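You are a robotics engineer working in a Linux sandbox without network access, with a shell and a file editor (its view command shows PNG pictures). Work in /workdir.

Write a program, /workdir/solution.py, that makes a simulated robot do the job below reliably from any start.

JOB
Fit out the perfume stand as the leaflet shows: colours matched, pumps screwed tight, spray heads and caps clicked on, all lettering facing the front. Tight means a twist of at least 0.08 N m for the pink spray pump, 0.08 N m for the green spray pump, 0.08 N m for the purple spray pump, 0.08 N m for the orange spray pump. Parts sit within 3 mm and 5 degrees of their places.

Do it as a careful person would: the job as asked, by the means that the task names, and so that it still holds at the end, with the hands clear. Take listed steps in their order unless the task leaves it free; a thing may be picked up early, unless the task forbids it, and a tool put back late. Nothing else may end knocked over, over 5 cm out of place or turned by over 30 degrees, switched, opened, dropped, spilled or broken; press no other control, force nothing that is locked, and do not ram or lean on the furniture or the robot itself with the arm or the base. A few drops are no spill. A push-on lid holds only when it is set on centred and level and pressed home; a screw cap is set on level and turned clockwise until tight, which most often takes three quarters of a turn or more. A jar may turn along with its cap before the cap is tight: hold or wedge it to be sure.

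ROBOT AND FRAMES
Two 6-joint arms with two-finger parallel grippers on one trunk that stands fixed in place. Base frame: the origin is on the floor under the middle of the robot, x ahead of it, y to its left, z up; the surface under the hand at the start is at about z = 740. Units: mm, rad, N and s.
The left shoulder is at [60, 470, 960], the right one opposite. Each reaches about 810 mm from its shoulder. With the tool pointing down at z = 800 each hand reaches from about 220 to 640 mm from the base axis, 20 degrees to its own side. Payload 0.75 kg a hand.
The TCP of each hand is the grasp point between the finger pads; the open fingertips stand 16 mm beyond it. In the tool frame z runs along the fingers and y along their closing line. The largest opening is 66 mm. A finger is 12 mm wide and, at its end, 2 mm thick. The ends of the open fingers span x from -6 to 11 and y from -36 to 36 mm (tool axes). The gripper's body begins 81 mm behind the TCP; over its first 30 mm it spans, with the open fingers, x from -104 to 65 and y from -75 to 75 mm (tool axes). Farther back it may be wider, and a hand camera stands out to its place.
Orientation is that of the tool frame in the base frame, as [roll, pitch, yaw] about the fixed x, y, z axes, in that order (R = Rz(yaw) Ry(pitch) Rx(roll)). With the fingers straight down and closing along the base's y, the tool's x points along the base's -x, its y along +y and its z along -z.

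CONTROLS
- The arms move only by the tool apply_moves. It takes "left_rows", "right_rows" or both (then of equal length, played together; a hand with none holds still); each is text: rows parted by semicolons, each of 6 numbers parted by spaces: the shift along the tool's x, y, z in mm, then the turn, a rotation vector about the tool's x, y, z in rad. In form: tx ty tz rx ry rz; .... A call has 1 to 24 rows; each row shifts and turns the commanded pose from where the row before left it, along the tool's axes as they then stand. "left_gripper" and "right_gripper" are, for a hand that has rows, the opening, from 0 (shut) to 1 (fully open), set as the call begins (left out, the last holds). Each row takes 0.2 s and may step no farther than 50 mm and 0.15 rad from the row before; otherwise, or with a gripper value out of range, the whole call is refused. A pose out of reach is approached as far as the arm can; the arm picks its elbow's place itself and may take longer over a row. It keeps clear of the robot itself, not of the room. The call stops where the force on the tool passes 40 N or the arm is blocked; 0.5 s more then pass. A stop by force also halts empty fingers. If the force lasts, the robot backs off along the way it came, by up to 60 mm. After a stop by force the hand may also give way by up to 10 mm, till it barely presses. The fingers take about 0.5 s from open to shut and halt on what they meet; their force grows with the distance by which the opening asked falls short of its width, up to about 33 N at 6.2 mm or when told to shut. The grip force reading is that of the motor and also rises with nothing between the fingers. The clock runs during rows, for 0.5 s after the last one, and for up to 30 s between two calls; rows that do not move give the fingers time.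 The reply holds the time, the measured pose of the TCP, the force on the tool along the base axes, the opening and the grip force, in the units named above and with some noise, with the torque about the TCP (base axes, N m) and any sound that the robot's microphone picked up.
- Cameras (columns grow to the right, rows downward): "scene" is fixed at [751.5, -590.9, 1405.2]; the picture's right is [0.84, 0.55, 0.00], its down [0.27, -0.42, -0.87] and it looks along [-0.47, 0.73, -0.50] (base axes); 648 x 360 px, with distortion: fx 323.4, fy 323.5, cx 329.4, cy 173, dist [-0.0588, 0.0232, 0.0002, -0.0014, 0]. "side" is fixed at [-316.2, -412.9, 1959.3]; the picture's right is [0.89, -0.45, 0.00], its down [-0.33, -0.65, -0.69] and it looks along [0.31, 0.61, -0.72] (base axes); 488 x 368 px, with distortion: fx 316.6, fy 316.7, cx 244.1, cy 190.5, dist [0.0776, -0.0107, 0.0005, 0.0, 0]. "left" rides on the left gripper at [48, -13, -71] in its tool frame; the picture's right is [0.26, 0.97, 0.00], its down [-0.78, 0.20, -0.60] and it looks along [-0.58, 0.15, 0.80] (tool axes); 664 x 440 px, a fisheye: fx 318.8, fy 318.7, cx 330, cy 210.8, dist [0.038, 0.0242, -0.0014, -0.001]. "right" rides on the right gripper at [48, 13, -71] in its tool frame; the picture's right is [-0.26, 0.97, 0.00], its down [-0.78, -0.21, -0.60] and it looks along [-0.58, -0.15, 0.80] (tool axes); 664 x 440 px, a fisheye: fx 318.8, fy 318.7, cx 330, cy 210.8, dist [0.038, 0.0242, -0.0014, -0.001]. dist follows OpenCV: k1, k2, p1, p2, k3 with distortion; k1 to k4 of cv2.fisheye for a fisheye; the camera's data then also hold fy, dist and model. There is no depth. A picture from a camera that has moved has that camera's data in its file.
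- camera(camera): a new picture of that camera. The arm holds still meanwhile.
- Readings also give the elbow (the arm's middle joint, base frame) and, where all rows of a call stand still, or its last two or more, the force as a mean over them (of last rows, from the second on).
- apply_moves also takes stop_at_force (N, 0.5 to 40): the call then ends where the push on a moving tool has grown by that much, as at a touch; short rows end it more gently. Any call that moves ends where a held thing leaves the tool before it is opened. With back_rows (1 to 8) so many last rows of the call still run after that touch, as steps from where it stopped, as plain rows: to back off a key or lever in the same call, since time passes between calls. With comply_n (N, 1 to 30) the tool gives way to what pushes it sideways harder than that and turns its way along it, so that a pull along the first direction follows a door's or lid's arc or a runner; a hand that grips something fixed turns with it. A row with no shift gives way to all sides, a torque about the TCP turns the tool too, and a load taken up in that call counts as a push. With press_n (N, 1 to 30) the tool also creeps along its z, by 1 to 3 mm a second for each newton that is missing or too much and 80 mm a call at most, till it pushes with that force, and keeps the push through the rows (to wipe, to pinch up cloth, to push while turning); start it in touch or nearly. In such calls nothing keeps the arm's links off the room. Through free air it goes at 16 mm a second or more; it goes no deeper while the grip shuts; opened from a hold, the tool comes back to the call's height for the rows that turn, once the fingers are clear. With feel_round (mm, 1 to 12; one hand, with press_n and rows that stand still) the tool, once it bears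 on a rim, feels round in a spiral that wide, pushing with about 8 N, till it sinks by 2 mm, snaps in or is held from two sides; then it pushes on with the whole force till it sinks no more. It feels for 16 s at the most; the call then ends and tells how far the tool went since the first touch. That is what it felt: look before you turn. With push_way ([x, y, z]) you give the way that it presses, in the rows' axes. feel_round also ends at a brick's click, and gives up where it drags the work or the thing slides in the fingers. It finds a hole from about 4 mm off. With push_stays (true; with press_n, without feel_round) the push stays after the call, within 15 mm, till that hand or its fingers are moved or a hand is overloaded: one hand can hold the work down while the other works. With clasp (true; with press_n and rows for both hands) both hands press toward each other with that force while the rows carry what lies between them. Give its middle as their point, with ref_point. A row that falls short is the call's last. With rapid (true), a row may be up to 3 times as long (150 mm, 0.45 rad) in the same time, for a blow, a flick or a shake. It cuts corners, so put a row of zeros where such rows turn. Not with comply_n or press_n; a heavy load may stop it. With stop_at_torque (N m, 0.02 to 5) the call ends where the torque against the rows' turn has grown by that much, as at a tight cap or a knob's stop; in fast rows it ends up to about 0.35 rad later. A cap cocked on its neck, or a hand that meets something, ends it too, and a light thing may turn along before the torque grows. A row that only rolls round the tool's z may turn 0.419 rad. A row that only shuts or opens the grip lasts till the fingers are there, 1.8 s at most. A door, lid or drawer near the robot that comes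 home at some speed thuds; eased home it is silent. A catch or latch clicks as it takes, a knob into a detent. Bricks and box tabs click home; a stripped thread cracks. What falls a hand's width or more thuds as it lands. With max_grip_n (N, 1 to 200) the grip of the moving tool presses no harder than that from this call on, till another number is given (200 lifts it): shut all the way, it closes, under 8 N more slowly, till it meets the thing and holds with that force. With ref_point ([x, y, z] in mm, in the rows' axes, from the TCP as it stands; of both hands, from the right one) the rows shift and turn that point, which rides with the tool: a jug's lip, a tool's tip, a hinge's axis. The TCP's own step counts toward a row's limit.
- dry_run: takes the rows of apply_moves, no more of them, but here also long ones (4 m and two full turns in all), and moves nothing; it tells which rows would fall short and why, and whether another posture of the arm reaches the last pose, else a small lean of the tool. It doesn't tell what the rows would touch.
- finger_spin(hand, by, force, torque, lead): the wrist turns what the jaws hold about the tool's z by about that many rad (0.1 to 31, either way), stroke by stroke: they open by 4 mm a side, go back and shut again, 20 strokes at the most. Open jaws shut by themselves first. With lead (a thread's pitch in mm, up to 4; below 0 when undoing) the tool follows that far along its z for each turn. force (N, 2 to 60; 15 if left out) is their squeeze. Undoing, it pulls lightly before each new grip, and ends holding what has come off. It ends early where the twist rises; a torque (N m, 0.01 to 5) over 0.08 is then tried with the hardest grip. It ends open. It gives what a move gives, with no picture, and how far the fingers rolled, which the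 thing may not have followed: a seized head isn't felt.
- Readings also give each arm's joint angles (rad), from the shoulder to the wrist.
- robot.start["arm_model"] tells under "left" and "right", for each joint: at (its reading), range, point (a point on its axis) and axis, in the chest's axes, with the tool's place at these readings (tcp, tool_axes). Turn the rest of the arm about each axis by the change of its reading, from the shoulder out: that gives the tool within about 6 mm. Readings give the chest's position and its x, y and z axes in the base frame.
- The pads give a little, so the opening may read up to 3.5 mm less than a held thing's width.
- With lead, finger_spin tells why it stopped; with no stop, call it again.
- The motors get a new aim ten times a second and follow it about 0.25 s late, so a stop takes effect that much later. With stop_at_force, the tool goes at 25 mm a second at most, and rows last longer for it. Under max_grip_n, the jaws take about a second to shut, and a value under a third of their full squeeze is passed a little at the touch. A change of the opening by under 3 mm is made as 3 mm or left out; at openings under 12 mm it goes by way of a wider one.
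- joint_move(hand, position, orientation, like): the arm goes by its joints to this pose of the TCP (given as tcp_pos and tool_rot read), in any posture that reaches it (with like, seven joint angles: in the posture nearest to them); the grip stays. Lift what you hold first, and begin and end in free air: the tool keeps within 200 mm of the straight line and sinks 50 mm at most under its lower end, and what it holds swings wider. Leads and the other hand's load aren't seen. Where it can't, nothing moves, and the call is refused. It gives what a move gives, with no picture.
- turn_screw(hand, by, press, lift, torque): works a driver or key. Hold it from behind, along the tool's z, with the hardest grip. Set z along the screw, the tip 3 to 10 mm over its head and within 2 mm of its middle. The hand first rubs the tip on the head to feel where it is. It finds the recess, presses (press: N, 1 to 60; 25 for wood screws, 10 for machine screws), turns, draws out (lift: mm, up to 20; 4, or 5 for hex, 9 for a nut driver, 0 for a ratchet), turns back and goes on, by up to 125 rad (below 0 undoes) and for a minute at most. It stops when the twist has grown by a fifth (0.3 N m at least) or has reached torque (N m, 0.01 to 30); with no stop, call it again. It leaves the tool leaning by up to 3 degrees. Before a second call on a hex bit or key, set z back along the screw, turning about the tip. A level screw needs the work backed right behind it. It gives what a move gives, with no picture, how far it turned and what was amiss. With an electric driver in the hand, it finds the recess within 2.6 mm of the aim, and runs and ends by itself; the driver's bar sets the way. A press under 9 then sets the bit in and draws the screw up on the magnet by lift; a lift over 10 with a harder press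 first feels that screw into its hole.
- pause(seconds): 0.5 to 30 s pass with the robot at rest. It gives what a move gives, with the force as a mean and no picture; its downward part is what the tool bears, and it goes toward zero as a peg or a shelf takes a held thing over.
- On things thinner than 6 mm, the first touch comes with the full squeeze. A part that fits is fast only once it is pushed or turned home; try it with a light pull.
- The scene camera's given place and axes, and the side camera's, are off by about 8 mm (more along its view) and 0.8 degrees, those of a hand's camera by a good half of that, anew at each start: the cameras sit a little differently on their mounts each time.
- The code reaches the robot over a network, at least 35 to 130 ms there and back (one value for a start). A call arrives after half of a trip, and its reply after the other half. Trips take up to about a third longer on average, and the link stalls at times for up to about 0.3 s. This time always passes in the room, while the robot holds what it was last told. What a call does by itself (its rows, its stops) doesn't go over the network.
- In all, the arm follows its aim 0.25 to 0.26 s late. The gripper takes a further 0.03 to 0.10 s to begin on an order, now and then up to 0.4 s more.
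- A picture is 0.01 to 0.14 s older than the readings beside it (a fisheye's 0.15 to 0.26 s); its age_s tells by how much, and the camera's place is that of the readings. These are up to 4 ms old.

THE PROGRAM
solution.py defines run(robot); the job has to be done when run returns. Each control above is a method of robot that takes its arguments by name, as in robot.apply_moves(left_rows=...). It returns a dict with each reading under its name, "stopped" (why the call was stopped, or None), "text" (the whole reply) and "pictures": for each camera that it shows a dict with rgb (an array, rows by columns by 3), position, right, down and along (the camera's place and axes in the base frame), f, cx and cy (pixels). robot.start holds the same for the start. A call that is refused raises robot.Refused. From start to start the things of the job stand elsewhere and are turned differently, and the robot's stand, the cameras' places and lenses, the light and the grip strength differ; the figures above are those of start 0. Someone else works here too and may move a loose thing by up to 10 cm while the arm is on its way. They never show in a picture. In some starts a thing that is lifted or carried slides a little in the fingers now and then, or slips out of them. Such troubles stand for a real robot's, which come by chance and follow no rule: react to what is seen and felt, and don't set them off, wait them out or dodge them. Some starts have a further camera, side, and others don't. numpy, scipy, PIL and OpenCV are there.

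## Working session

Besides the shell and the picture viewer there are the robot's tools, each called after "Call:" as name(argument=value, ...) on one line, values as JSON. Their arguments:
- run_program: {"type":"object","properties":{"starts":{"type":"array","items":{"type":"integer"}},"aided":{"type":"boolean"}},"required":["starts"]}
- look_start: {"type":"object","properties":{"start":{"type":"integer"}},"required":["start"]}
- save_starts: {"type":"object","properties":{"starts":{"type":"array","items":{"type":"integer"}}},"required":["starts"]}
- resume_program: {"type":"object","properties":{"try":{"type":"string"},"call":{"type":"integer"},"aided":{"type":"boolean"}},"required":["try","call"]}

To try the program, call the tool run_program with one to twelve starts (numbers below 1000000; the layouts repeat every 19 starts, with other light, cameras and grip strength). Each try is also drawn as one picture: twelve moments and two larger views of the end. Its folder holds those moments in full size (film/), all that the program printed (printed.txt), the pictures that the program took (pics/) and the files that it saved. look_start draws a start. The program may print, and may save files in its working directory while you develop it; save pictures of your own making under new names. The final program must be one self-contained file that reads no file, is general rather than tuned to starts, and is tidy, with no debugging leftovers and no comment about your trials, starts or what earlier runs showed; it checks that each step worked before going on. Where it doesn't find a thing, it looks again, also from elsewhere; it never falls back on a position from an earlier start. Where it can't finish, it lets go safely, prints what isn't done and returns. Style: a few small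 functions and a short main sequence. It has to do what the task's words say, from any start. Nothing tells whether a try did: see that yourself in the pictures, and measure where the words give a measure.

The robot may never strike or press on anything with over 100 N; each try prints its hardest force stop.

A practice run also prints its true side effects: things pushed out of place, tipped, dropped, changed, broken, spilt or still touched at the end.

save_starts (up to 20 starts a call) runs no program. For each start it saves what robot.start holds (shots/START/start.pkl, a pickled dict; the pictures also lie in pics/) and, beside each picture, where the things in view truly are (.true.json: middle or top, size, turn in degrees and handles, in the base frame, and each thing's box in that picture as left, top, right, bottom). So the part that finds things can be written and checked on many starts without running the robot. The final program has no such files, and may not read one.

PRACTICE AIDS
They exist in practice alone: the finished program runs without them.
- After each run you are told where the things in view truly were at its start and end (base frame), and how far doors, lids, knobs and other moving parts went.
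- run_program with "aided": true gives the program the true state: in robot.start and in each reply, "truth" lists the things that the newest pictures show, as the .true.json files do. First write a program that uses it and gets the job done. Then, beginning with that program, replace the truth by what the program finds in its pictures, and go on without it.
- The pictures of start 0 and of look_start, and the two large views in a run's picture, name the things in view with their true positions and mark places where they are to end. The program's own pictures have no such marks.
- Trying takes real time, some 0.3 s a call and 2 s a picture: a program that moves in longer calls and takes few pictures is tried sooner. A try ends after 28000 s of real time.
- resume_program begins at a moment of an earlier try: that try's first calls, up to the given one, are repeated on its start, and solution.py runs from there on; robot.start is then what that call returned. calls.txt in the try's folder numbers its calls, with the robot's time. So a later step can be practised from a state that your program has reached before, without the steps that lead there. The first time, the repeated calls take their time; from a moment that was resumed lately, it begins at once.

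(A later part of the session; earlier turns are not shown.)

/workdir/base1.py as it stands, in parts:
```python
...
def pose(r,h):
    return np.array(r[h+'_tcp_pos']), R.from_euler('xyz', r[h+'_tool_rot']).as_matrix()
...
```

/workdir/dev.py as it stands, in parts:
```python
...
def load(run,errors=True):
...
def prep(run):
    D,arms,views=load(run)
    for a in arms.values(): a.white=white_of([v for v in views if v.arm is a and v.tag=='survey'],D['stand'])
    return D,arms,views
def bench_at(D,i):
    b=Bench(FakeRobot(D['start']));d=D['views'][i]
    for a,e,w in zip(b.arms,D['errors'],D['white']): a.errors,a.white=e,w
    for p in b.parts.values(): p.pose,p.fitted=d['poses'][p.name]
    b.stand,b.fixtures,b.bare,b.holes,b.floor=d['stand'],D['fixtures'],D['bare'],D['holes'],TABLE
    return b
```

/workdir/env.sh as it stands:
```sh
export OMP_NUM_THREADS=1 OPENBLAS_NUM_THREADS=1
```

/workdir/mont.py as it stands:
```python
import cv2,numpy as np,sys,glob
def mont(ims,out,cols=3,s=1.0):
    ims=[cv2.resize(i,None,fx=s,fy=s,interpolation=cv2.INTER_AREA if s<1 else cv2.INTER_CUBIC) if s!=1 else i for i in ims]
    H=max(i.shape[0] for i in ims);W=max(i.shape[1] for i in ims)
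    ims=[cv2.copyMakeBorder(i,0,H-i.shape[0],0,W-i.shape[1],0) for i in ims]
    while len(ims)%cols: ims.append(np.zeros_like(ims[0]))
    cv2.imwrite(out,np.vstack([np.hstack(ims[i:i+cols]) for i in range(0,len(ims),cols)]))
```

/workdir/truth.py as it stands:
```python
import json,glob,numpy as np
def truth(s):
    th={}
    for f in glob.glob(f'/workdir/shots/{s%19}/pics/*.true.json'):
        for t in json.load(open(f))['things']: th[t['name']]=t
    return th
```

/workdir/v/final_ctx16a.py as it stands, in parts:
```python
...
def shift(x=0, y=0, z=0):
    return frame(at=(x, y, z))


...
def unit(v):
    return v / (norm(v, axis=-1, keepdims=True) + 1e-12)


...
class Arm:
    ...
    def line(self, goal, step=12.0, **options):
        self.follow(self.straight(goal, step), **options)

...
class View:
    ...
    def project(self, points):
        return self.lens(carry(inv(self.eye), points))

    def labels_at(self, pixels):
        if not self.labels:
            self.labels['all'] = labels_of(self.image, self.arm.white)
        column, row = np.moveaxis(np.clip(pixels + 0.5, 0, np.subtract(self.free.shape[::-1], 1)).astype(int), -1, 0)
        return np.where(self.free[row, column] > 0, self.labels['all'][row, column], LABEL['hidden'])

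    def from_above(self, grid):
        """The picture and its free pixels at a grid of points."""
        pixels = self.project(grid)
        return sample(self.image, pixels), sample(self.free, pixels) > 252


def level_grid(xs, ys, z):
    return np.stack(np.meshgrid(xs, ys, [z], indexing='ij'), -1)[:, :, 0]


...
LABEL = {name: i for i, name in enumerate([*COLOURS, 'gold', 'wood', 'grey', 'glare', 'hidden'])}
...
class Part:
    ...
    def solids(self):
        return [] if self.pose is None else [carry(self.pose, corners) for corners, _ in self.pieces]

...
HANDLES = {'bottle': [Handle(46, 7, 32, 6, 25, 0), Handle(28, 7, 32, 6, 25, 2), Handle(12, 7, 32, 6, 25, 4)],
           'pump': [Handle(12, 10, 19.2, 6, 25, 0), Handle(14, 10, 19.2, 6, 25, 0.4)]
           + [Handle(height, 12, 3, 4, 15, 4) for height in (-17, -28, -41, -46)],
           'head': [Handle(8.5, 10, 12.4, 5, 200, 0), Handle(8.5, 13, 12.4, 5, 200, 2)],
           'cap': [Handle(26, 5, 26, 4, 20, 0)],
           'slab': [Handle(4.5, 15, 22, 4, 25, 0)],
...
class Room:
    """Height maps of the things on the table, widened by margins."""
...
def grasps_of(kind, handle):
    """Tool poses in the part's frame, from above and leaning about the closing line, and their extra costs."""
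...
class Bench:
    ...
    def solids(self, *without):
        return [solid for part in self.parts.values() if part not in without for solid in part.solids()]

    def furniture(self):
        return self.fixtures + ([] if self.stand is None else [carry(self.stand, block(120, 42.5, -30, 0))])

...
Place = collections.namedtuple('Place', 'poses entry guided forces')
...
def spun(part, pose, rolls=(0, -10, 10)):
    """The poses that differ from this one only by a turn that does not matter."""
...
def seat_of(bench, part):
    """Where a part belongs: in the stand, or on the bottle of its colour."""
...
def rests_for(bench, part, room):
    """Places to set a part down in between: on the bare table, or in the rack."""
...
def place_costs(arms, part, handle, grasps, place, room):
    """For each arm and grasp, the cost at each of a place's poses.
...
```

```bash
cd /workdir && cat src/h_bench.py; cat dev.py; cat stat11.py; ls -t t*.py | head -5; grep -l "plan(" t*.py | tail
```

```text
# ---------------------------------------------------------------- the bench: moving about and looking

def down(heading=0.0, pitch=0.0, roll=0.0, at=(0, 0, 0)):
    """A pose with the fingers down and the camera looking along the heading."""
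    return frame(heading * Z, at) @ frame(-pitch * Y) @ frame(roll * X) @ frame(np.pi * Y)


def gaze(distance, heading, pitch, roll):
    """A tool pose from which the camera sees the origin clear of the fingers."""
    return down(heading, pitch, roll) @ shift(0.24 * distance - 48, 0, 71 - distance)


def leaning(arm, point, angle):
    """A turn about a point that tips a hand above it back towards the shoulder."""
    return frame(rad(angle) * np.cross(unit((point - arm.shoulder) * [1, 1, 0]), Z), point)


class Bench:
    """The arms and all that is known about the things on the table."""

    def __init__(self, robot):
        self.arms = [Arm(robot, side) for side in ('left', 'right')]
        self.parts = {(kind, colour): Part(kind, colour) for kind in STEPS[:4] for colour in COLOURS}
        self.parts['plate', 'gold'] = Part('plate', 'gold')
        self.stand, self.fixtures, self.views, self.holes, self.bare = None, [BASE_PLATE], [], [], []
        self.floor, self.out, self.upsets = TABLE + 85, set(self.arms), 0
        self.held, self.hold, self.slid = None, None, False

    def solids(self, *without):
        return [solid for part in self.parts.values() if part not in without for solid in part.solids()]

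    def furniture(self):
        return self.fixtures + ([] if self.stand is None else [carry(self.stand, block(120, 42.5, -30, 0))])

    def room(self, *without):
        return Room(self.floor, self.furniture() + self.solids(self.held, *without))

    def load(self):
        return None if self.held is None else carry(self.hold, self.held.corners[::5])

    def ready_for(self, part):
        """Tells whether all is in place that goes in before a part."""
        return part.kind not in ROUND or self.parts[STEPS[STEPS.index(part.kind) - 1], part.colour].done()

    def shift_stand(self, pose):
        """Takes a new pose of the stand, and moves what is in it along."""
        for part in self.parts.values():
            if part.fitted:
                part.pose = pose @ inv(self.stand) @ part.pose
        self.stand = pose

    def park(self, arm):
        if arm in self.out:
            arm.follow(route(arm, down(at=(290, 500 * arm.sign, 1020)), self.room(), arm.opening, self.load()))
            self.out.remove(arm)

    def move(self, arm, goal, opening=None, rest=0):
        """Takes a hand to a pose, with the other one out of its way."""
        for other in self.out - {arm}:
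            self.park(other)
        self.out.add(arm)
        path = route(arm, goal, self.room(), max(arm.opening, opening or 0), self.load())
        last = path[-2] if len(path) > 1 else arm.joints
        path = [*path[:-1], (last + 3 * path[-1]) / 4, path[-1]]
        arm.follow(path, rest, **({} if opening is None else {arm.side + '_gripper': opening / OPEN}))

    def clearance(self, tool, opening, least):
        """How far above a pose the hand is clear of everything."""
        return max(least, -float(self.room().headroom(tool, opening, self.load())))

    def rise(self, arm, least=20):
        """Lifts a hand straight up until it is clear, or as far as it reaches."""
        tool = arm.tool()
        goals = [shift(z=up) @ tool for up in np.linspace(self.clearance(tool, arm.opening, least), 0, 9)]
        arm.line(next((goal for goal in goals if arm.reaches(goal, -0.04)), tool), 10)

    def usable(self, arm, poses):
        """Those of some poses that a hand can safely take."""
        poses = np.array(poses)
        poses = poses[arm.reaches(poses, 0.04)]
        return poses[self.room().headroom(poses, OPEN if self.held is None else arm.opening, self.load()) > 0]

    def look(self, arm, poses):
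        """A picture from the first of these poses that the hand can get to, or None."""
        for pose in self.usable(arm, poses)[:4]:
            try:
                self.move(arm, pose, OPEN if self.held is None else None, rest=2)
            except NoWay:
                continue
            return self.picture(arm)

    def picture(self, arm):
        view = View(arm)
        view.load = [] if self.held is None else [carry(arm.tool() @ self.hold, corners) for corners, _ in self.held.pieces]
        return view

    def share_seen(self, arm, tool, points):
        """The share of some points that a hand's camera would see from a pose, with the fingers open."""
        view = next(view for view in self.views if view.arm is arm)
        return (view.labels_at(view.lens(carry(inv(tool @ arm.mount()), points))) != LABEL['hidden']).mean()

    def look_along(self, arm, tool, points=None):
        """Two pictures of the place that a tool pose aims at, from its left and its right, with some points in sight."""
        inward, views = unit((arm.shoulder - tool[:3, 3]) * [1, 1, 0]), []
        for side in (1, -1):
            poses = [shift(*up * Z + pull * inward) @ tool @ shift(-ahead, side * aside, -back)
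                     for pull in (0, 25, 60) for back in (55, 75, 100, 130) for aside, ahead, up in SIDE_STEPS]
            if points is not None:
                poses.sort(key=lambda pose: -min(round(5 * self.share_seen(arm, pose, points) - 0.3), 5))
            views.append(self.look(arm, poses))
        if not any(views):
            raise NoWay('the %s hand cannot look there' % arm.side)
        return [view for view in views if view]

    def circle(self, arm, centre, stations):
        """Pictures of a place from many sides. A station is a turn, a pitch, a roll and a distance."""
        bearing, views = np.arctan2(*(centre - arm.shoulder)[1::-1]), []
        for turn, pitch, roll, distance in stations:
            gazes = [gaze(distance + more, bearing + rad(turn), rad(pitch), rad(roll)) for more in (0, 30, 60, 120)]
            views.append(self.look(arm, [leaning(arm, centre, lean) @ pose for pose in gazes for lean in range(0, 50, 5)]))
        return [view for view in views if view]

    def overview(self, arm, height):
        """Pictures of this arm's half of the table."""
        views = [self.look(arm, [down(rad(heading) * arm.sign, rad(pitch), 0, (x, y * arm.sign, height))])
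                 for x, y, pitch, heading in OVERVIEW]
        return [view for view in views if view]

    def nearest_arm(self, point):
        return min(self.arms, key=lambda arm: norm(arm.shoulder - point))


SIDE_STEPS = ((28, 15, 0), (28, 15, 25), (28, 0, 20), (28, -15, 0), (10, 30, 10), (10, -10, 0), (15, 0, 45))
OVERVIEW = ((230, 400, 0, 0), (390, 390, 12, 10), (390, 220, 12, 0), (230, 230, 0, 0), (230, 60, 0, 0), (360, 50, 12, -15))
STATIONS = ((0, 0, 0, 290), (60, 0, 0, 230), (100, 0, 20, 250), (45, 30, 0, 270),
            (0, 35, 0, 300), (-45, 25, 0, 260), (-100, 0, -20, 250), (-60, 0, 0, 230))


def calibrate_on_stand(bench):
    """Finds the stand and calibrates both arms on it."""
    for height in (1000, 1060):
        bench.views = [view for arm in bench.arms for view in bench.overview(arm, height)]
        sightings = [found for found in map(spot_stand, bench.views) if found]
        if sightings:
            break
    else:
        raise Trouble('the stand is not to be seen')
    bench.stand = max(sightings, key=lambda found: found[1][1].hits().sum())[0]
    stand_marks = [edges for _, marks in sightings for edges in marks]
    finger_marks = [finger_edges(view) for view in bench.views]
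    bench.stand = calibrate(bench.arms, bench.stand, stand_marks, finger_marks)
    for arm in bench.arms[::-1]:
        for view in bench.circle(arm, bench.stand[:3, 3], STATIONS):
            bench.views.append(view)
            found = spot_stand(view, bench.stand) or spot_stand(view)
            stand_marks += found[1] if found else []
        bench.stand = calibrate(bench.arms, bench.stand, stand_marks, finger_marks)
    for view in bench.views:
        view.place()
    for arm in bench.arms:
        arm.white = white_of([view for view in bench.views if view.arm is arm], bench.stand)


def add_holders(bench):
    """The pumps' rack and the plate's holder, which lie under those parts."""
    pumps = [bench.parts['pump', colour].pose for colour in COLOURS]
    bench.holes = [np.r_[pose[:2, 3], RACK_TOP] for pose in pumps if pose is not None and pose[2, 2] > 0.9]
    if len(bench.holes) > 1:
        a, b = max(itertools.combinations(bench.holes, 2), key=lambda pair: norm(pair[0] - pair[1]))
        rack = frame(np.arctan2(*(b - a)[1::-1]) * Z, (a + b) / 2 * [1, 1, 0])
        bench.fixtures.append(carry(rack, block(157 - norm(b - a) / 2, 15, TABLE, RACK_TOP)))
    if bench.parts['plate', 'gold'].pose is not None:
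        bench.fixtures.append(carry(bench.parts['plate', 'gold'].pose, block(66, 9, -9, 9)))


def survey(bench):
    """Finds everything on the table."""
    calibrate_on_stand(bench)
    bench.fixtures += find_leaflet(bench.views)
    bench.bare = bare_table(bench.views)
    identify(bench, bench.views, list(bench.parts.values()))
    search(bench)
    add_holders(bench)
    bench.floor = TABLE
import pickle,glob,json,os,sys,time
from mont import mont
from truth import truth
import traceback
DBG=[]
def note(*a): pass
exec(''.join(open(f).read() for f in sorted(glob.glob('/workdir/src/*.py'))))
np.set_printoptions(precision=2, suppress=True, linewidth=200)
class FakeRobot:
    def __init__(s,start): s.start=start
def startof(s): return pickle.load(open(f'/workdir/shots/{s}/start.pkl','rb'))
def draw(view,edges=(),s=1,gamma=1,mask=False):
    im=(255*(view.image[...,::-1]/255).clip(0,1)**gamma).astype('u1')
    im=cv2.resize(im,None,fx=s,fy=s,interpolation=cv2.INTER_CUBIC)
    if mask:
        c,_=cv2.findContours(cv2.resize(view.free,None,fx=s,fy=s).astype('u1'),cv2.RETR_LIST,cv2.CHAIN_APPROX_NONE);cv2.drawContours(im,c,-1,(255,255,0),1)
    for e in edges:
        if e.view is not view: continue
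        for u,hit,fr in zip(e.found-e.offsets[:,None]*e.normals,e.hits(),e.free):
            cv2.circle(im,tuple(np.round((u+.5)*s-.5).astype(int)),1,(0,255,0) if hit else (0,0,255) if fr else (255,0,0),-1)
    return im
def load(run,errors=True):
    D=pickle.load(open(glob.glob(f'/workdir/runs/{run}/dev.pkl')[0],'rb'))
    arms={h:Arm(FakeRobot(D['start']),h) for h in ('left','right')};views=[]
    if errors and 'errors' in D:
        for a,e in zip(arms.values(),D['errors']): a.errors=e
    for i,v in enumerate(D['views']):
        a=arms[v['side']];a.joints,a.opening=v['joints'],v['opening']
        w=View(a,{**v['picture'],'rgb':cv2.imdecode(v['picture']['rgb'],1)});w.tag=v['tag'];w.index=i;w.truth=v['truth'];views.append(w)
    return D,arms,views
def crop(v,p,mm=55,size=300,im=None,s=1):
    u=v.project(np.array(p,float));r=mm*320/norm(np.array(p)-v.eye[:3,3])
    up=v.project(np.array(p,float)+Z)-u;a=np.arctan2(up[0],-up[1]);k=size/2/r/s;u=(u+.5)*s-.5
    R=k*np.array([[np.cos(a),np.sin(a)],[-np.sin(a),np.cos(a)]])
    return cv2.warpAffine(v.image[...,::-1].clip(0,255).astype('u1') if im is None else im,np.c_[R,size/2-R@u],(size,size),flags=cv2.INTER_CUBIC)
HEIGHT={'bottle':(0,70),'pump':(-48,27),'head':(0,14),'cap':(0,39),'plate':(0,22)}
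def true_pose(t):
    k=t['name'].split()[-1];lo,hi=HEIGHT[k]
    return frame(rad(t['yaw'])*Z,t['centre'])@shift(z=-(lo+hi)/2)
def prep(run):
    D,arms,views=load(run)
    for a in arms.values(): a.white=white_of([v for v in views if v.arm is a and v.tag=='survey'],D['stand'])
    return D,arms,views
def bench_at(D,i):
    b=Bench(FakeRobot(D['start']));d=D['views'][i]
    for a,e,w in zip(b.arms,D['errors'],D['white']): a.errors,a.white=e,w
    for p in b.parts.values(): p.pose,p.fitted=d['poses'][p.name]
    b.stand,b.fixtures,b.bare,b.holes,b.floor=d['stand'],D['fixtures'],D['bare'],D['holes'],TABLE
    return b
import pickle,glob,numpy as np,collections,sys
R=[]
for f in sorted(glob.glob('runs/02[3-7]_*/dev.pkl')+glob.glob('runs/03*/dev.pkl')):
    D=pickle.load(open(f,'rb'));L=[x for x in D['log'] if x[0]!='DBG'];M={c:r for c,k,r in D['moves']}
    idx=[i for i,x in enumerate(L) if x[3][0] in('TRANSFER','SCREW','STANDUP','END')]
    for a,b in zip(idx,idx[1:]):
        t=L[a][3]
        if t[0]!='TRANSFER' or not t[5]: continue
        seg=L[a:b];n=sum(x[3][0]=='stand' for x in seg)
        tr=[x[3][1] for x in seg if x[3][0]=='TROUBLE']
        st=[i for i,x in enumerate(seg) if x[3][0]=='stand']
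        leads=[x for x in seg[st[0]:] if x[3][0]=='lead'] if st else []
        if not leads: continue
        bad=any('into its seat' in str(x) for x in tr)
        if tr and not bad: continue
        q3=M[leads[0][0]][t[2]+'_joint angles'][3]
        R.append((t[1].split()[1],t[4][1],q3,len(leads),bad,f[5:17],t[1]))
pickle.dump(R,open('/tmp/seats.pkl','wb'))
for kind in ('bottle','pump','head','cap','plate'):
    print(kind,'rows lean, cols elbow <.7 <.85 <1 <1.3 more : n, tries/seat, failed')
    for lo,hi in ((0,12),(12,25),(25,35),(35,45),(45,55),(55,99)):
        out=[]
        for a,b in ((0,.7),(.7,.85),(.85,1),(1,1.3),(1.3,9)):
            S=[r for r in R if r[0]==kind and lo<=r[1]<hi and a<=r[2]<b]
            out.append('%3d %.1f %d'%(len(S),np.mean([r[3] for r in S]),sum(r[4] for r in S)) if S else ' '*9)
        if any(o.strip() for o in out): print('  %2d'%lo,' | '.join(out))
t101.py
t100.py
t99.py
t98.py
t97.py
t100.py
t50.py
t67.py
t70.py
t87.py
t96.py
```

```bash
cd /workdir && . ./env.sh && timeout 500 python stat11.py; cat > t102.py <<'E'
from dev import *
D=pickle.load(open('runs/036_start321/dev.pkl','rb'))
for vi in (127,153):
    b=bench_at(D,vi); part=b.parts['cap','purple']; part.mishaps=1; part.moves=1
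    print('pose',part.pose[:3,3],part.pose[:3,2],'bare',len(b.bare)); 
    if vi==127: print(np.array(b.bare))
    handles=HANDLES['cap']; room=Room(b.floor-4,b.furniture()+b.solids(part))
    grasps,extras=map(np.array,zip(*(grasps_of(part.kind,h) for h in handles)))
    def costs(place): return (np.array([place_costs(b.arms,part,*way,place,room) for way in zip(handles,grasps)]).min(-1)+extras[:,None]/2)
    start=Place(spun(part,part.pose,range(-40,41,10)),0,0,[])
    here=costs(start); goal=costs(seat_of(b,part))
    print('here',here[0,1,:27]);print('goal',goal[0,1,:27])
    for r in rests_for(b,part,room):
        if r.poses[0][2,2]>0.9:
            c=costs(r); print(r.poses[0][:3,3],(c+here).min().round(1),(c+goal).min().round(1))
E
timeout 300 python t102.py
```

```text
bottle rows lean, cols elbow <.7 <.85 <1 <1.3 more : n, tries/seat, failed
   0   5 1.0 0 |  11 1.4 0 |  67 1.5 1 |  99 1.1 1 | 101 1.1 0
  12   7 1.0 0 |  13 1.5 0 |  24 1.3 0 |  13 1.2 0 |          
  25           |  13 1.7 1 |   1 1.0 0 |   3 2.3 0 |   4 1.2 0
  35           |           |   1 1.0 0 |           |  13 1.4 0
  45           |           |           |  11 2.4 2 |  22 1.9 2
  55           |           |           |           |   1 1.0 0
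pump rows lean, cols elbow <.7 <.85 <1 <1.3 more : n, tries/seat, failed
   0   1 1.0 0 |  26 1.2 0 |  21 1.1 0 |  36 1.0 0 |  38 1.0 0
  12   3 2.3 0 |  46 1.3 0 |  12 1.1 0 |           |   2 1.0 0
  25           |  22 1.2 0 |  23 1.2 0 |   7 1.0 0 |   4 1.0 0
  35           |  19 1.2 0 |  19 1.1 0 |   1 1.0 0 |  11 1.0 0
  45  15 1.3 0 |   6 1.5 0 |           |           |  13 1.0 0
  55           |           |           |           |  23 1.2 1
head rows lean, cols elbow <.7 <.85 <1 <1.3 more : n, tries/seat, failed
   0           |  18 1.3 1 |  48 1.3 3 |  33 1.7 6 |  70 1.1 1
  12   4 1.0 0 |  26 1.1 0 |  29 1.2 1 |   5 1.0 0 |  28 1.2 1
  25           |   7 1.0 0 |  24 1.0 0 |  19 1.0 0 |          
  35   5 1.0 0 |   7 1.0 0 |   8 1.0 0 |   5 4.0 3 |   2 1.0 0
  55           |           |           |   1 6.0 1 |   2 1.0 0
cap rows lean, cols elbow <.7 <.85 <1 <1.3 more : n, tries/seat, failed
   0           |  21 1.1 0 |  37 1.1 0 |  41 1.2 0 |  34 1.3 1
  12   1 1.0 0 |  27 1.3 0 |  27 1.1 0 |   1 1.0 0 |   4 1.0 0
  25   2 3.5 1 |  17 1.2 0 |  28 1.5 1 |   2 1.0 0 |  13 1.3 0
  35   8 1.0 0 |  17 1.5 0 |   6 2.3 0 |           |   5 1.0 0
  45           |           |           |           |  36 1.9 6
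  55           |           |   1 6.0 1 |   3 2.0 3 |   5 5.2 5
plate rows lean, cols elbow <.7 <.85 <1 <1.3 more : n, tries/seat, failed
   0   2 1.0 0 |   7 1.0 0 |  10 1.0 0 |  41 1.0 0 |  22 1.0 0
  12           |   2 1.0 0 |   2 1.0 0 |           |          
pose [ 308.96 -264.81  760.4 ] [-0.25  0.97  0.  ] bare 30
[[ 385.    0.  740.]
 [ 425.    0.  740.]
 [ 465.    0.  740.]
 [ 500.  -15.  740.]
 [ 495.   30.  740.]
 [ 225.   35.  740.]
 [ 405.   40.  740.]
 [ 445.  -40.  740.]
 [ 450.   45.  740.]
 [ 490.  -65.  740.]
 [ 240.   85.  740.]
 [ 485.   85.  740.]
 [ 405.   95.  740.]
 [ 475. -125.  740.]
 [ 450.  140.  740.]
 [ 225.  150.  740.]
 [ 535. -155.  740.]
 [ 590. -210.  740.]
 [ 420.  215.  740.]
 [ 485. -215.  740.]
 [ 265.  220.  740.]
 [ 660. -265.  740.]
 [ 355. -290.  740.]
 [ 540. -290.  740.]
 [ 225. -295.  740.]
 [ 450. -345.  740.]
 [ 615. -370.  740.]
 [ 295. -385.  740.]
 [ 450.  455.  740.]
 [ 225.  470.  740.]]
here [ inf  inf  inf  inf  inf  inf  inf  inf  inf  inf  inf  inf  inf  inf  inf  inf  inf 3.37  inf 3.66  inf 4.63  inf 5.61  inf 7.2   inf]
goal [  inf  2.1   1.72  1.49  0.95  1.42  0.88  1.53  1.03  1.98  1.68 12.56 12.5  13.21 13.3  15.96 14.13   inf   inf   inf   inf   inf   inf   inf   inf   inf   inf]
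[385.   0. 740.] inf 1.7
[425.   0. 740.] inf 1.8
[465.   0. 740.] inf 2.6
[500. -15. 740.] inf 3.2
[495.  30. 740.] inf 2.5
[225.  35. 740.] inf 0.3
[405.  40. 740.] inf 0.6
[445. -40. 740.] inf 1.7
[450.  45. 740.] inf 1.2
[490. -65. 740.] inf 1.9
[240.  85. 740.] inf 0.0
[485.  85. 740.] inf 1.2
[405.  95. 740.] inf 0.2
[ 475. -125.  740.] inf 1.4
[450. 140. 740.] inf 0.0
[225. 150. 740.] inf 0.4
[ 535. -155.  740.] inf 2.3
[ 590. -210.  740.] inf 2.1
[420. 215. 740.] inf 0.1
[ 485. -215.  740.] inf 1.4
[265. 220. 740.] inf 0.1
[ 660. -265.  740.] inf 3.3
[ 355. -290.  740.] inf 1.7
[ 540. -290.  740.] inf 1.4
[ 225. -295.  740.] inf 1.9
[ 450. -345.  740.] inf 1.5
[ 615. -370.  740.] inf 1.5
[ 295. -385.  740.] inf 1.9
[450. 455. 740.] inf 0.0
[225. 470. 740.] inf 1.7
pose [502.75 -43.92 753.61] [-0.5  -0.87 -0.01] bare 30
here [ inf  inf  inf  inf  inf  inf  inf  inf  inf  inf  inf  inf  inf 7.04  inf 3.09  inf 3.32  inf  inf  inf  inf  inf  inf  inf  inf  inf]
goal [  inf  1.95  1.56  1.45  0.9   1.4   0.86  1.52  1.01  1.97  1.6  12.56 12.5  13.2  13.3  15.73 14.13   inf   inf   inf   inf   inf   inf   inf   inf   inf   inf]
[385.   0. 740.] inf 1.4
[425.   0. 740.] inf 1.8
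[465.   0. 740.] inf 2.6
[500. -15. 740.] inf 3.2
[495.  30. 740.] inf 2.5
[225.  35. 740.] inf 0.3
[405.  40. 740.] inf 0.6
[445. -40. 740.] inf 1.6
[450.  45. 740.] inf 1.2
[490. -65. 740.] inf 1.8
[240.  85. 740.] inf 0.2
[485.  85. 740.] inf 1.2
[405.  95. 740.] inf 0.9
[ 475. -125.  740.] inf 1.4
[450. 140. 740.] inf 0.0
[225. 150. 740.] inf 0.4
[ 535. -155.  740.] inf 2.2
[ 590. -210.  740.] inf 2.1
[420. 215. 740.] inf 0.1
[ 485. -215.  740.] inf 1.4
[265. 220. 740.] inf 0.2
[ 660. -265.  740.] inf 3.3
[ 355. -290.  740.] inf 1.7
[ 540. -290.  740.] inf 1.4
[ 225. -295.  740.] inf 1.8
[ 450. -345.  740.] inf 1.4
[ 615. -370.  740.] inf 1.5
[ 295. -385.  740.] inf 1.8
[450. 455. 740.] inf 0.0
[225. 470. 740.] inf 1.7
```

```bash
cd /workdir && . ./env.sh && grep -n "RACK_TOP\b" src/*.py | head -4; cat > t102.py <<'E'
from dev import *
D=pickle.load(open('runs/036_start321/dev.pkl','rb'))
print(np.array(D['holes']))
leans=np.r_[0, np.outer([5, 10, 15, 20, 30, 40, 50, 60, 75, 90, 100, 110, 125], [1, -1]).ravel()]
for vi in (127,153):
    b=bench_at(D,vi); part=b.parts['cap','purple']; part.mishaps=0; part.moves=1
    handles=HANDLES['cap']; room=Room(b.floor-4,b.furniture()+b.solids(part))
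    grasps,extras=map(np.array,zip(*(grasps_of(part.kind,h) for h in handles)))
    def costs(place): return (np.array([place_costs(b.arms,part,*way,place,room) for way in zip(handles,grasps)]).min(-1)+extras[:,None]/2)
    start=Place(spun(part,part.pose,range(-40,41,10)),0,0,[])
    def show(n,c):
        c=c[0].min(0); print(n,' '.join('%s%+d:%.1f'%('ab'[k//27],leans[k%27],c[k]) for k in range(54) if c[k]<99 and 25<abs(leans[k%27])<80))
    show('here',costs(start)); show('goal',costs(seat_of(b,part)))
    show('table',np.min([costs(r) for r in rests_for(b,part,room) if r.poses[0][2,2]>0.9],0))
    show('lying',np.min([costs(r) for r in rests_for(b,part,room) if r.poses[0][2,2]<0.9],0))
    for h in b.holes: show('rack',costs(Place(spun(part,shift(*h)),0,0,[2])))
E
timeout 300 python t102.py
```

```text
src/f_find.py:6:TRAY_TOP, RACK_TOP, VOXEL = 748.0, 801.0, 4.0
src/f_find.py:65:    return ([(frame(rad(yaw) * Z), [RACK_TOP] if kind == 'pump' else floors) for yaw in standing]
src/h_bench.py:169:    bench.holes = [np.r_[pose[:2, 3], RACK_TOP] for pose in pumps if pose is not None and pose[2, 2] > 0.9]
src/h_bench.py:173:        bench.fixtures.append(carry(rack, block(157 - norm(b - a) / 2, 15, TABLE, RACK_TOP)))
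[[ 392.2  -136.37  801.  ]
 [ 392.49 -226.98  801.  ]
 [ 392.3   -91.26  801.  ]
 [ 392.49 -181.8   801.  ]]
here a+75:3.4 b-75:3.0
goal a+30:1.8 a-30:1.7 a+40:2.4 a-40:2.5 a+50:3.1 a-50:3.3 a+60:15.4 a-60:14.1 b+30:1.8 b-30:1.7 b+40:2.4 b-40:2.5 b+50:3.1 b-50:3.3 b+60:15.4 b-60:14.1
table a+30:1.6 a-30:1.7 a+40:2.2 a-40:2.6 a-50:3.4 b+30:1.6 b-30:1.7 b+40:2.2 b-40:2.6 b-50:3.4
lying a+50:2.9 a+60:2.9 a+75:2.9 b-50:4.5 b-60:2.7 b-75:2.9
rack a+30:1.8 a-30:1.9 a+40:2.4 a-40:2.6 a+50:3.1 a-50:3.4 a+60:3.8 a-60:4.2 b+30:1.8 b-30:1.9 b+40:2.4 b-40:2.6 b+50:3.1 b-50:3.4 b+60:3.8 b-60:4.2
rack a+30:1.6 a-30:1.9 a+40:2.3 a-40:2.6 a+50:3.1 a-50:3.4 a+60:3.8 a-60:4.2 b+30:1.6 b-30:1.9 b+40:2.3 b-40:2.6 b+50:3.1 b-50:3.4 b+60:3.8 b-60:4.2
rack a+30:1.8 a-30:1.8 a+40:2.4 a-40:2.5 a+50:3.1 a-50:3.3 a+60:3.8 a-60:4.2 b+30:1.8 b-30:1.8 b+40:2.4 b-40:2.5 b+50:3.1 b-50:3.3 b+60:3.8 b-60:4.2
rack a+30:1.7 a-30:1.9 a+40:2.4 a-40:2.6 a+50:3.1 a-50:3.4 a+60:3.8 a-60:4.2 b+30:1.7 b-30:1.9 b+40:2.4 b-40:2.6 b+50:3.1 b-50:3.4 b+60:3.8 b-60:4.2
here a+50:7.0 a+60:3.1 a+75:3.3 b-75:4.0
goal a+30:1.8 a-30:1.6 a+40:2.4 a-40:2.5 a+50:3.2 a-50:3.3 a+60:15.7 a-60:14.1 b+30:1.8 b-30:1.6 b+40:2.4 b-40:2.5 b+50:3.2 b-50:3.3 b+60:15.7 b-60:14.1
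table a+30:1.6 a-30:1.7 a+40:2.2 a-40:2.6 a-50:3.4 b+30:1.6 b-30:1.7 b+40:2.2 b-40:2.6 b-50:3.4
lying a+50:2.9 a+60:2.9 a+75:2.9 b-50:4.5 b-60:2.7 b-75:2.9
rack a+30:1.8 a-30:1.9 a+40:2.4 a-40:2.6 a+50:3.1 a-50:3.4 a+60:3.8 a-60:4.2 b+30:1.8 b-30:1.9 b+40:2.4 b-40:2.6 b+50:3.1 b-50:3.4 b+60:3.8 b-60:4.2
rack a+30:1.6 a-30:1.9 a+40:2.3 a-40:2.6 a+50:3.1 a-50:3.4 a+60:3.8 a-60:4.2 b+30:1.6 b-30:1.9 b+40:2.3 b-40:2.6 b+50:3.1 b-50:3.4 b+60:3.8 b-60:4.2
rack a+30:1.8 a-30:1.8 a+40:2.4 a-40:2.5 a+50:3.1 a-50:3.3 a+60:3.8 a-60:4.2 b+30:1.8 b-30:1.8 b+40:2.4 b-40:2.5 b+50:3.1 b-50:3.3 b+60:3.8 b-60:4.2
rack a+30:1.7 a-30:1.9 a+40:2.4 a-40:2.6 a+50:3.1 a-50:3.4 a+60:3.8 a-60:4.2 b+30:1.7 b-30:1.9 b+40:2.4 b-40:2.6 b+50:3.1 b-50:3.4 b+60:3.8 b-60:4.2
```

```bash
cd /workdir && sed -n 1,215p src/f_find.py; sed -n 135,146p src/j_work.py
```

```text
# ---------------------------------------------------------------- finding parts

WORKSPACE = np.array([(170, -560, TABLE + 2), (760, 600, TABLE + 84)])
TRAY_TOP, RACK_TOP, VOXEL = 748.0, 801.0, 4.0


def votes(views, points):
    """For each label and point, in how many pictures the point falls on that label."""
    counts = np.zeros((len(LABEL), len(points)), np.float32)
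    for view in views:
        counts[view.labels_at(view.project(points)), np.arange(len(points))] += 1
    return counts


def nearest_views(views, point, count=10):
    """The closest of the pictures that show a point."""
    seeing = [view for view in views if view.labels_at(view.project(point)) != LABEL['hidden']]
    return sorted(seeing, key=lambda view: norm(view.eye[:3, 3] - point))[:count]


def outside(solids, points):
    """How far points lie outside the nearest of some convex solids."""
    faces = [ConvexHull(corners).equations for corners in solids]
    return np.min([(points @ face[:, :3].T + face[:, 3]).max(1) for face in faces], 0, initial=99)


def voxels(low, high, step):
    """The points of a grid that fills a box, in batches."""
    return np.array_split(np.stack(np.meshgrid(*[np.arange(a, b, step) for a, b in zip(low, high)]), -1).reshape(-1, 3), 20)


def trust_for(colour):
    """How much each label says about a colour. Glare and other colours may merely hide it."""
    return np.array([{colour: 1, 'wood': 1, 'grey': 1, 'hidden': 0}.get(name, 0.4) for name in LABEL])


def coloured(counts, colour):
    return counts[LABEL[colour]] > 0.45 * trust_for(colour) @ counts + 0.6


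def clumps(points, radius, count):
    """The middles of the largest heaps of points, seen from above."""
    middles = []
    while len(points) > 2 and len(middles) < count:
        tree = cKDTree(points[:, :2])
        near, far = (tree.query_ball_point(points[:, :2], r, return_length=True) for r in (radius, 2 * radius))
        densest = points[np.argmax(near - 0.3 * far)]
        heap = norm(points[:, :2] - densest[:2], axis=1) < 1.3 * radius
        middles.append(points[heap].mean(0))
        points = points[norm(points[:, :2] - middles[-1][:2], axis=1) > 1.5 * radius]
    return middles


def postures(kind):
    """The ways in which a part may stand or lie, with the heights of its origin, leaving out those that look alike."""
    floors = np.array([TABLE, TRAY_TOP, STAND_TOP])
    if kind in PLATE_FORMS:
        return [(frame(rad(yaw) * Z), np.r_[floors, TRAY_TOP + 8] if kind == 'slab' else floors) for yaw in range(0, 180, 3)]
    standing = range(0, 90, 15) if kind == 'bottle' else [0]
    lying = range(0, 360, 20) if kind == 'pump' else range(0, 180, 15)
    tipped = frame(rad(99 if kind == 'pump' else 90) * X)
    radius = -carry(tipped, PIECES[kind][0][0])[:, 2].min()
    return ([(frame(rad(yaw) * Z), [RACK_TOP] if kind == 'pump' else floors) for yaw in standing]
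            + [(frame(rad(yaw) * Z) @ tipped, floors + radius) for yaw in lying])


def likeness(views, part, pose, body, moves=np.zeros((1, 3))):
    """For each move of a pose: how much more of the part's colour lies just inside its outline than just outside."""
    total, weight = np.zeros(len(moves)), np.zeros(len(moves))
    colour = np.array([{part.colour: 1, 'glare': 0.4}.get(name, 0) for name in LABEL])
    trust = trust_for(part.colour)
    body, middle = carry(pose, body), carry(pose, body.mean(0))
    for view in views:
        hull = cv2.convexHull(view.project(body).astype(np.float32))[:, 0]
        loop = np.vstack([hull, hull[:1]])
        length = np.r_[0, np.cumsum(norm(np.diff(loop, axis=0), axis=1))]
        rim = np.column_stack([np.interp(np.arange(36) * length[-1] / 36, length, side) for side in loop.T])
        out = unit(np.roll(rim, -1, 0) - np.roll(rim, 1, 0))[:, ::-1] * [1, -1]
        rim = rim + (view.project(middle + moves) - view.project(middle))[:, None]
        for gap in np.array([1, 1.5]) + np.array([0.1, 0.3]) * cv2.contourArea(hull) / length[-1]:
            inner, outer = view.labels_at(rim - gap * out), view.labels_at(rim + gap * out)
            seen = trust[inner] * (outer != LABEL['hidden'])
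            total, weight = total + (seen * (colour[inner] - colour[outer])).sum(1), weight + seen.sum(1)
    return total / (weight + 20)


def guesses(views, part, points):
    """For each heap of coloured points, the pose in which a part looks most like it. The best comes first."""
    found, size = [], np.ptp(part.body, axis=0).max()
    span = np.linspace(-1, 1, 9) * min(4 + size / 5, 16)
    for middle in clumps(points, size / 2, 10):
        near, tries = nearest_views(views, middle, 8), []
        for turn, heights in postures(part.kind):
            pose = shift(*(middle - carry(turn, part.body.mean(0)))[:2], heights[0]) @ turn
            moves = np.array(list(itertools.product(span, span, np.subtract(heights, heights[0]))))
            scores = likeness(near, part, pose, part.body, moves)
            tries.append((scores.max(), shift(*moves[scores.argmax()]) @ pose))
        found.append(max(tries, key=lambda guess: guess[0]))
    return [pose for _, pose in sorted(found, key=lambda guess: -guess[0])]


def top_faces(part, pose):
    """A bottle's upper face. It keeps its colour in pictures in which the sides mirror the table."""
    heights = part.body @ pose[2, :3].round()
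    return [part.body[heights > heights.max() - 2]] if part.kind == 'bottle' else []


def resemblance(views, part, pose):
    """Above 1 where the pictures clearly show a part at a pose."""
    least = 0.27 if part.kind == 'plate' else 0.42
    return max(likeness(views, part, pose, body)[0] for body in [part.body] + top_faces(part, pose)) / least


def slid_lengthwise(views, pose):
    """Moves the name plate to where the yellow of its upper edge ends. Its outline hardly tells that."""
    slides, steps = np.arange(-16, 16.1, 0.5), 0
    for view, end in itertools.product(views, (1, -1)):
        image, free = view.from_above(carry(pose, np.add.outer(slides, (59 * end, 61 * end))[..., None] * X + 22 * Z))
        steps += free.all(1) * np.maximum((image[:, 0] - image[:, 1]) @ [1, 1, -2], 0)
    return pose @ shift(slides[np.argmax(steps - 0.01 * abs(slides))])


def refine(views, part, pose, reaches=(10, 7, 5, 3, 2, 2)):
    """Fits a part's outline to the pictures. Gives the pose and the number of points that then lie on edges."""
    tilt, pieces = (0.002, part.top) if abs(pose[2, 2]) > 0.99 else (0.08 if part.kind == 'pump' else 0.01, part.pieces)
    models = [pieces] + [[(face, True), pieces[1]] for face in top_faces(part, pose)]
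    tilts = (0.001, 0.05) if part.kind == 'slab' else (tilt, tilt)
    pose, edges = fit(part_edges(views, part.colour, *models), pose, [*tilts, 0.12, 4, 4, 1.5], reaches,
                      frame(yaw_of(pose) * Z, carry(pose, part.body.mean(0))))
    return slid_lengthwise(views, pose) if part.kind == 'plate' else pose, sum(marks.hits().sum() for marks in edges)


def reversals(part, pose):
    """The poses of a lying part that only its unpainted pieces tell apart."""
    turns = {'bottle': 2, 'pump': 18}.get(part.kind, 1) if pose[2, 2] < 0.5 else 1
    middle = shift(*carry(pose, part.body.mean(0)))
    return [middle @ frame(2 * np.pi * i / turns * Z) @ inv(middle) @ pose for i in range(turns)]


def sighting(views, part, kind, points):
    """Looks for a part in one form. Gives the number of its outline's points that lie on edges, the form and the pose."""
    part.take_form(kind)
    for guess in guesses(views, part, points)[:2]:
        near = nearest_views(views, carry(guess, part.body.mean(0)), 8)
        pose = max((refine(near[:5], part, pose, (8, 5, 3)) for pose in reversals(part, guess)), key=lambda found: found[1])[0]
        pose, hits = refine(near, part, pose)
        DBG.append((part.name, kind, round(resemblance(near, part, pose), 2), hits, len(near)))
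        if resemblance(near, part, pose) > 1:
            return hits, kind, pose
    return -1, kind, None


def recognise(views, part, points):
    """Gives a part the pose at which the pictures show it, or None. Once it has been handled, the name plate may lie flat."""
    forms = PLATE_FORMS if part.kind in PLATE_FORMS and part.moves else [part.kind]
    _, kind, part.pose = max((sighting(views, part, kind, points) for kind in forms), key=lambda found: found[0])
    part.take_form(kind)
    if part.pose is not None:
        part.searches, part.evidence = 0, expectation(part)


def mottling(part, light):
    """How uneven the light is over a part's mark. Letters make it ripple along the name plate."""
    if part.kind in PLATE_FORMS:
        along = light.reshape(-1, 4).mean(1)
        return np.median(abs(gaussian_filter1d(along, 1) - gaussian_filter1d(along, 4)))
    plane = np.c_[part.mark.points, np.ones(len(light))]
    return np.std(light - plane @ np.linalg.lstsq(plane, light, rcond=None)[0])


def mark_shows(view, part, pose):
    """From -1 to 1: how surely a picture shows a part's mark where this pose has it."""
    points = carry(pose, part.mark.points)
    towards = view.eye[:3, 3] - points.mean(0)
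    facing = unit(towards) @ pose[:3, :3] @ part.mark.facing
    pixels = view.project(points)
    labels = view.labels_at(pixels)
    if facing < 0.2 or (labels == LABEL['hidden']).mean() > 0.1:
        return 0
    weight, own = min(facing * part.mark.size * 27 / norm(towards), 1) ** 2, labels == LABEL[part.colour]
    colours = sample(view.image, pixels[None])[0]
    if part.kind == 'bottle':  # A label begins with a step up to white all across the side, which a reflection does not.
        own, pale = own.reshape(-1, 2, 3).mean((0, 2)), np.log(colours.min(1) + 10).reshape(-1, 2, 3).mean(2)
        return weight * own[0] ** 2 * (np.clip(np.diff(pale).min() / part.mark.contrast - 0.7, 0, 1) - own[1])
    light = np.log(colours.mean(1) + 10)
    return weight * (own.mean() > 0.35) * np.clip(2 * mottling(part, light) / part.mark.contrast - 2, -(part.kind != 'slab'), 1)


def in_front(view, part, solids):
    """Those solids that may hide a part in a picture."""
    return [solid for solid in solids if norm(solid.mean(0) - view.eye[:3, 3]) < norm(part.middle() - view.eye[:3, 3])]


def turn_right_way(views, part, others):
    """Adds what the pictures tell about a part's mark, and takes the likeliest look-alike pose. Tells if that is another."""
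    for view in views:
        clear = view.past(in_front(view, part, others))
        part.evidence += [mark_shows(clear, part, pose) for pose in part.alike()]
    best = np.argmax(part.evidence + 0.01 * (np.arange(part.mark.count) == 0))
    part.pose, part.evidence = part.alike()[best], np.roll(part.evidence, -best)
    return best > 0


def expectation(part):
    """Before a mark is seen: standing parts are likely upright, and a plate likely faces the robot.

    A slab that shows no lettering lies face down, and has likely kept its heading as it fell.
    """
    if part.kind == 'slab':
        return np.array([pose[:3, 0] @ part.last[:3, 0] / 4 for pose in part.alike()])
    likely = {'plate': -X / 4, 'bottle': 0 * X}.get(part.kind, -Z / 2)
    return np.array([pose[:3, :3] @ part.mark.facing @ likely for pose in part.alike()])

    squeeze(arm, part, part.handle.force)
    bench.held, bench.hold, bench.slid = part, hold_of(arm, part.pose, grasp), False
    bench.rise(arm)


def let_go(bench, arm):
    part = bench.held
    arm.relax()
    bench.held, part.pose = None, part.pose if part.fitted else arm.tool() @ bench.hold
    part.last, part.inspected = part.pose, False
    arm.grip(part.handle.width + (3.6 if part.kind == 'plate' and part.fitted else 2 * part.handle.spare))
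    bench.rise(arm, 45)
```

```bash
cd /workdir && . ./env.sh && cat exp/drop.py; sed -n 215,240p src/f_find.py; grep -n "postures(" src/*.py sim.py; grep -n -i "rack" sim.py | head; cat > t103.py <<'E'
from dev import *
D,arms,views=prep('036_start321')
h=np.array(D['holes']); c=h.mean(0)
best=sorted([v for v in views[-60:] if v.labels_at(v.project(c))!=LABEL['hidden']],key=lambda v:-(unit(v.eye[:3,3]-c)[2]))[:2]
ims=[]
for v in best:
    g=level_grid(np.arange(-40,40,.25),np.arange(-110,110,.25),0)+c
    im=v.from_above(g)[0].reshape(320,880,3)[...,::-1].clip(0,255).astype('u1').copy()
    for x in (-15,15): cv2.line(im,(0,int((x+40)*4)),(60,int((x+40)*4)),(0,0,255),1)
    ims.append(im)
cv2.imwrite('v/rack.png',np.vstack(ims))
E
timeout 300 python t103.py
```

```text
LIMIT = 900
_next_part, _pick, DROPS = next_part, pick, [1]
def next_part(bench):
    for part in bench.parts.values():
        if part.kind in ROUND: part.mishaps = 8
    return _next_part(bench)
def pick(bench, arm, part, grasp):
    _pick(bench, arm, part, grasp)
    if part.kind == 'plate' and DROPS:
        DROPS.pop()
        rng = np.random.default_rng(int(abs(bench.stand[0, 3]) * 1000))
        goals = [shift(z=70) @ p @ inv(bench.hold) for p in seat_of(bench, part).poses]
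        path = route(arm, max(goals, key=lambda g: -overreach(arm.solve(g))), bench.room(), arm.opening, bench.load())
        k = int(rng.integers(1, 6))
        arm.follow(path[:k])
        try: arm.line(shift(z=15) @ arm.tool() @ frame(rng.choice([-0.45, 0.45]) * X))
        except NoWay: pass
        arm.grip(30)
        note('DROP', k, (arm.tool() @ bench.hold)[:3, 3], np.degrees(yaw_of(arm.tool() @ bench.hold)))
        raise Trouble('dropped')


def find_parts(views, parts, known, low=WORKSPACE[0], high=WORKSPACE[1]):
    """Looks for parts, the largest first. Known are the solids that they cannot be in, by colour."""
    heaps = {part.colour: [] for part in parts}
    for points in voxels(np.maximum(low, WORKSPACE[0]), np.minimum(high, WORKSPACE[1]), VOXEL):
        counts = votes(views, points)
        for colour, heap in heaps.items():
            heap.append(points[coloured(counts, colour)])
    for colour, heap in heaps.items():
        left, taken = np.vstack(heap), list(known.get(colour, []))
        left = left[outside(known[None], left) > 3]
        for part in sorted((part for part in parts if part.colour == colour), key=lambda part: -ConvexHull(part.body).volume):
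            clear = [view.past(taken) for view in views]
            left = left[coloured(votes(clear, left), colour)]
            recognise(clear, part, left)
            taken += part.solids()


def inked(views, batches):
    """Those points that fall on dark print in most of the pictures that show them."""
    lights = (view.image.mean(2) for view in views)
    inks = [light < 0.7 * cv2.morphologyEx(light, cv2.MORPH_CLOSE, np.ones((25, 25))) for light in lights]
    for points in batches:
        score = 0
        for view, ink in zip(views, inks):
src/f_find.py:56:def postures(kind):
src/f_find.py:95:        for turn, heights in postures(part.kind):
```

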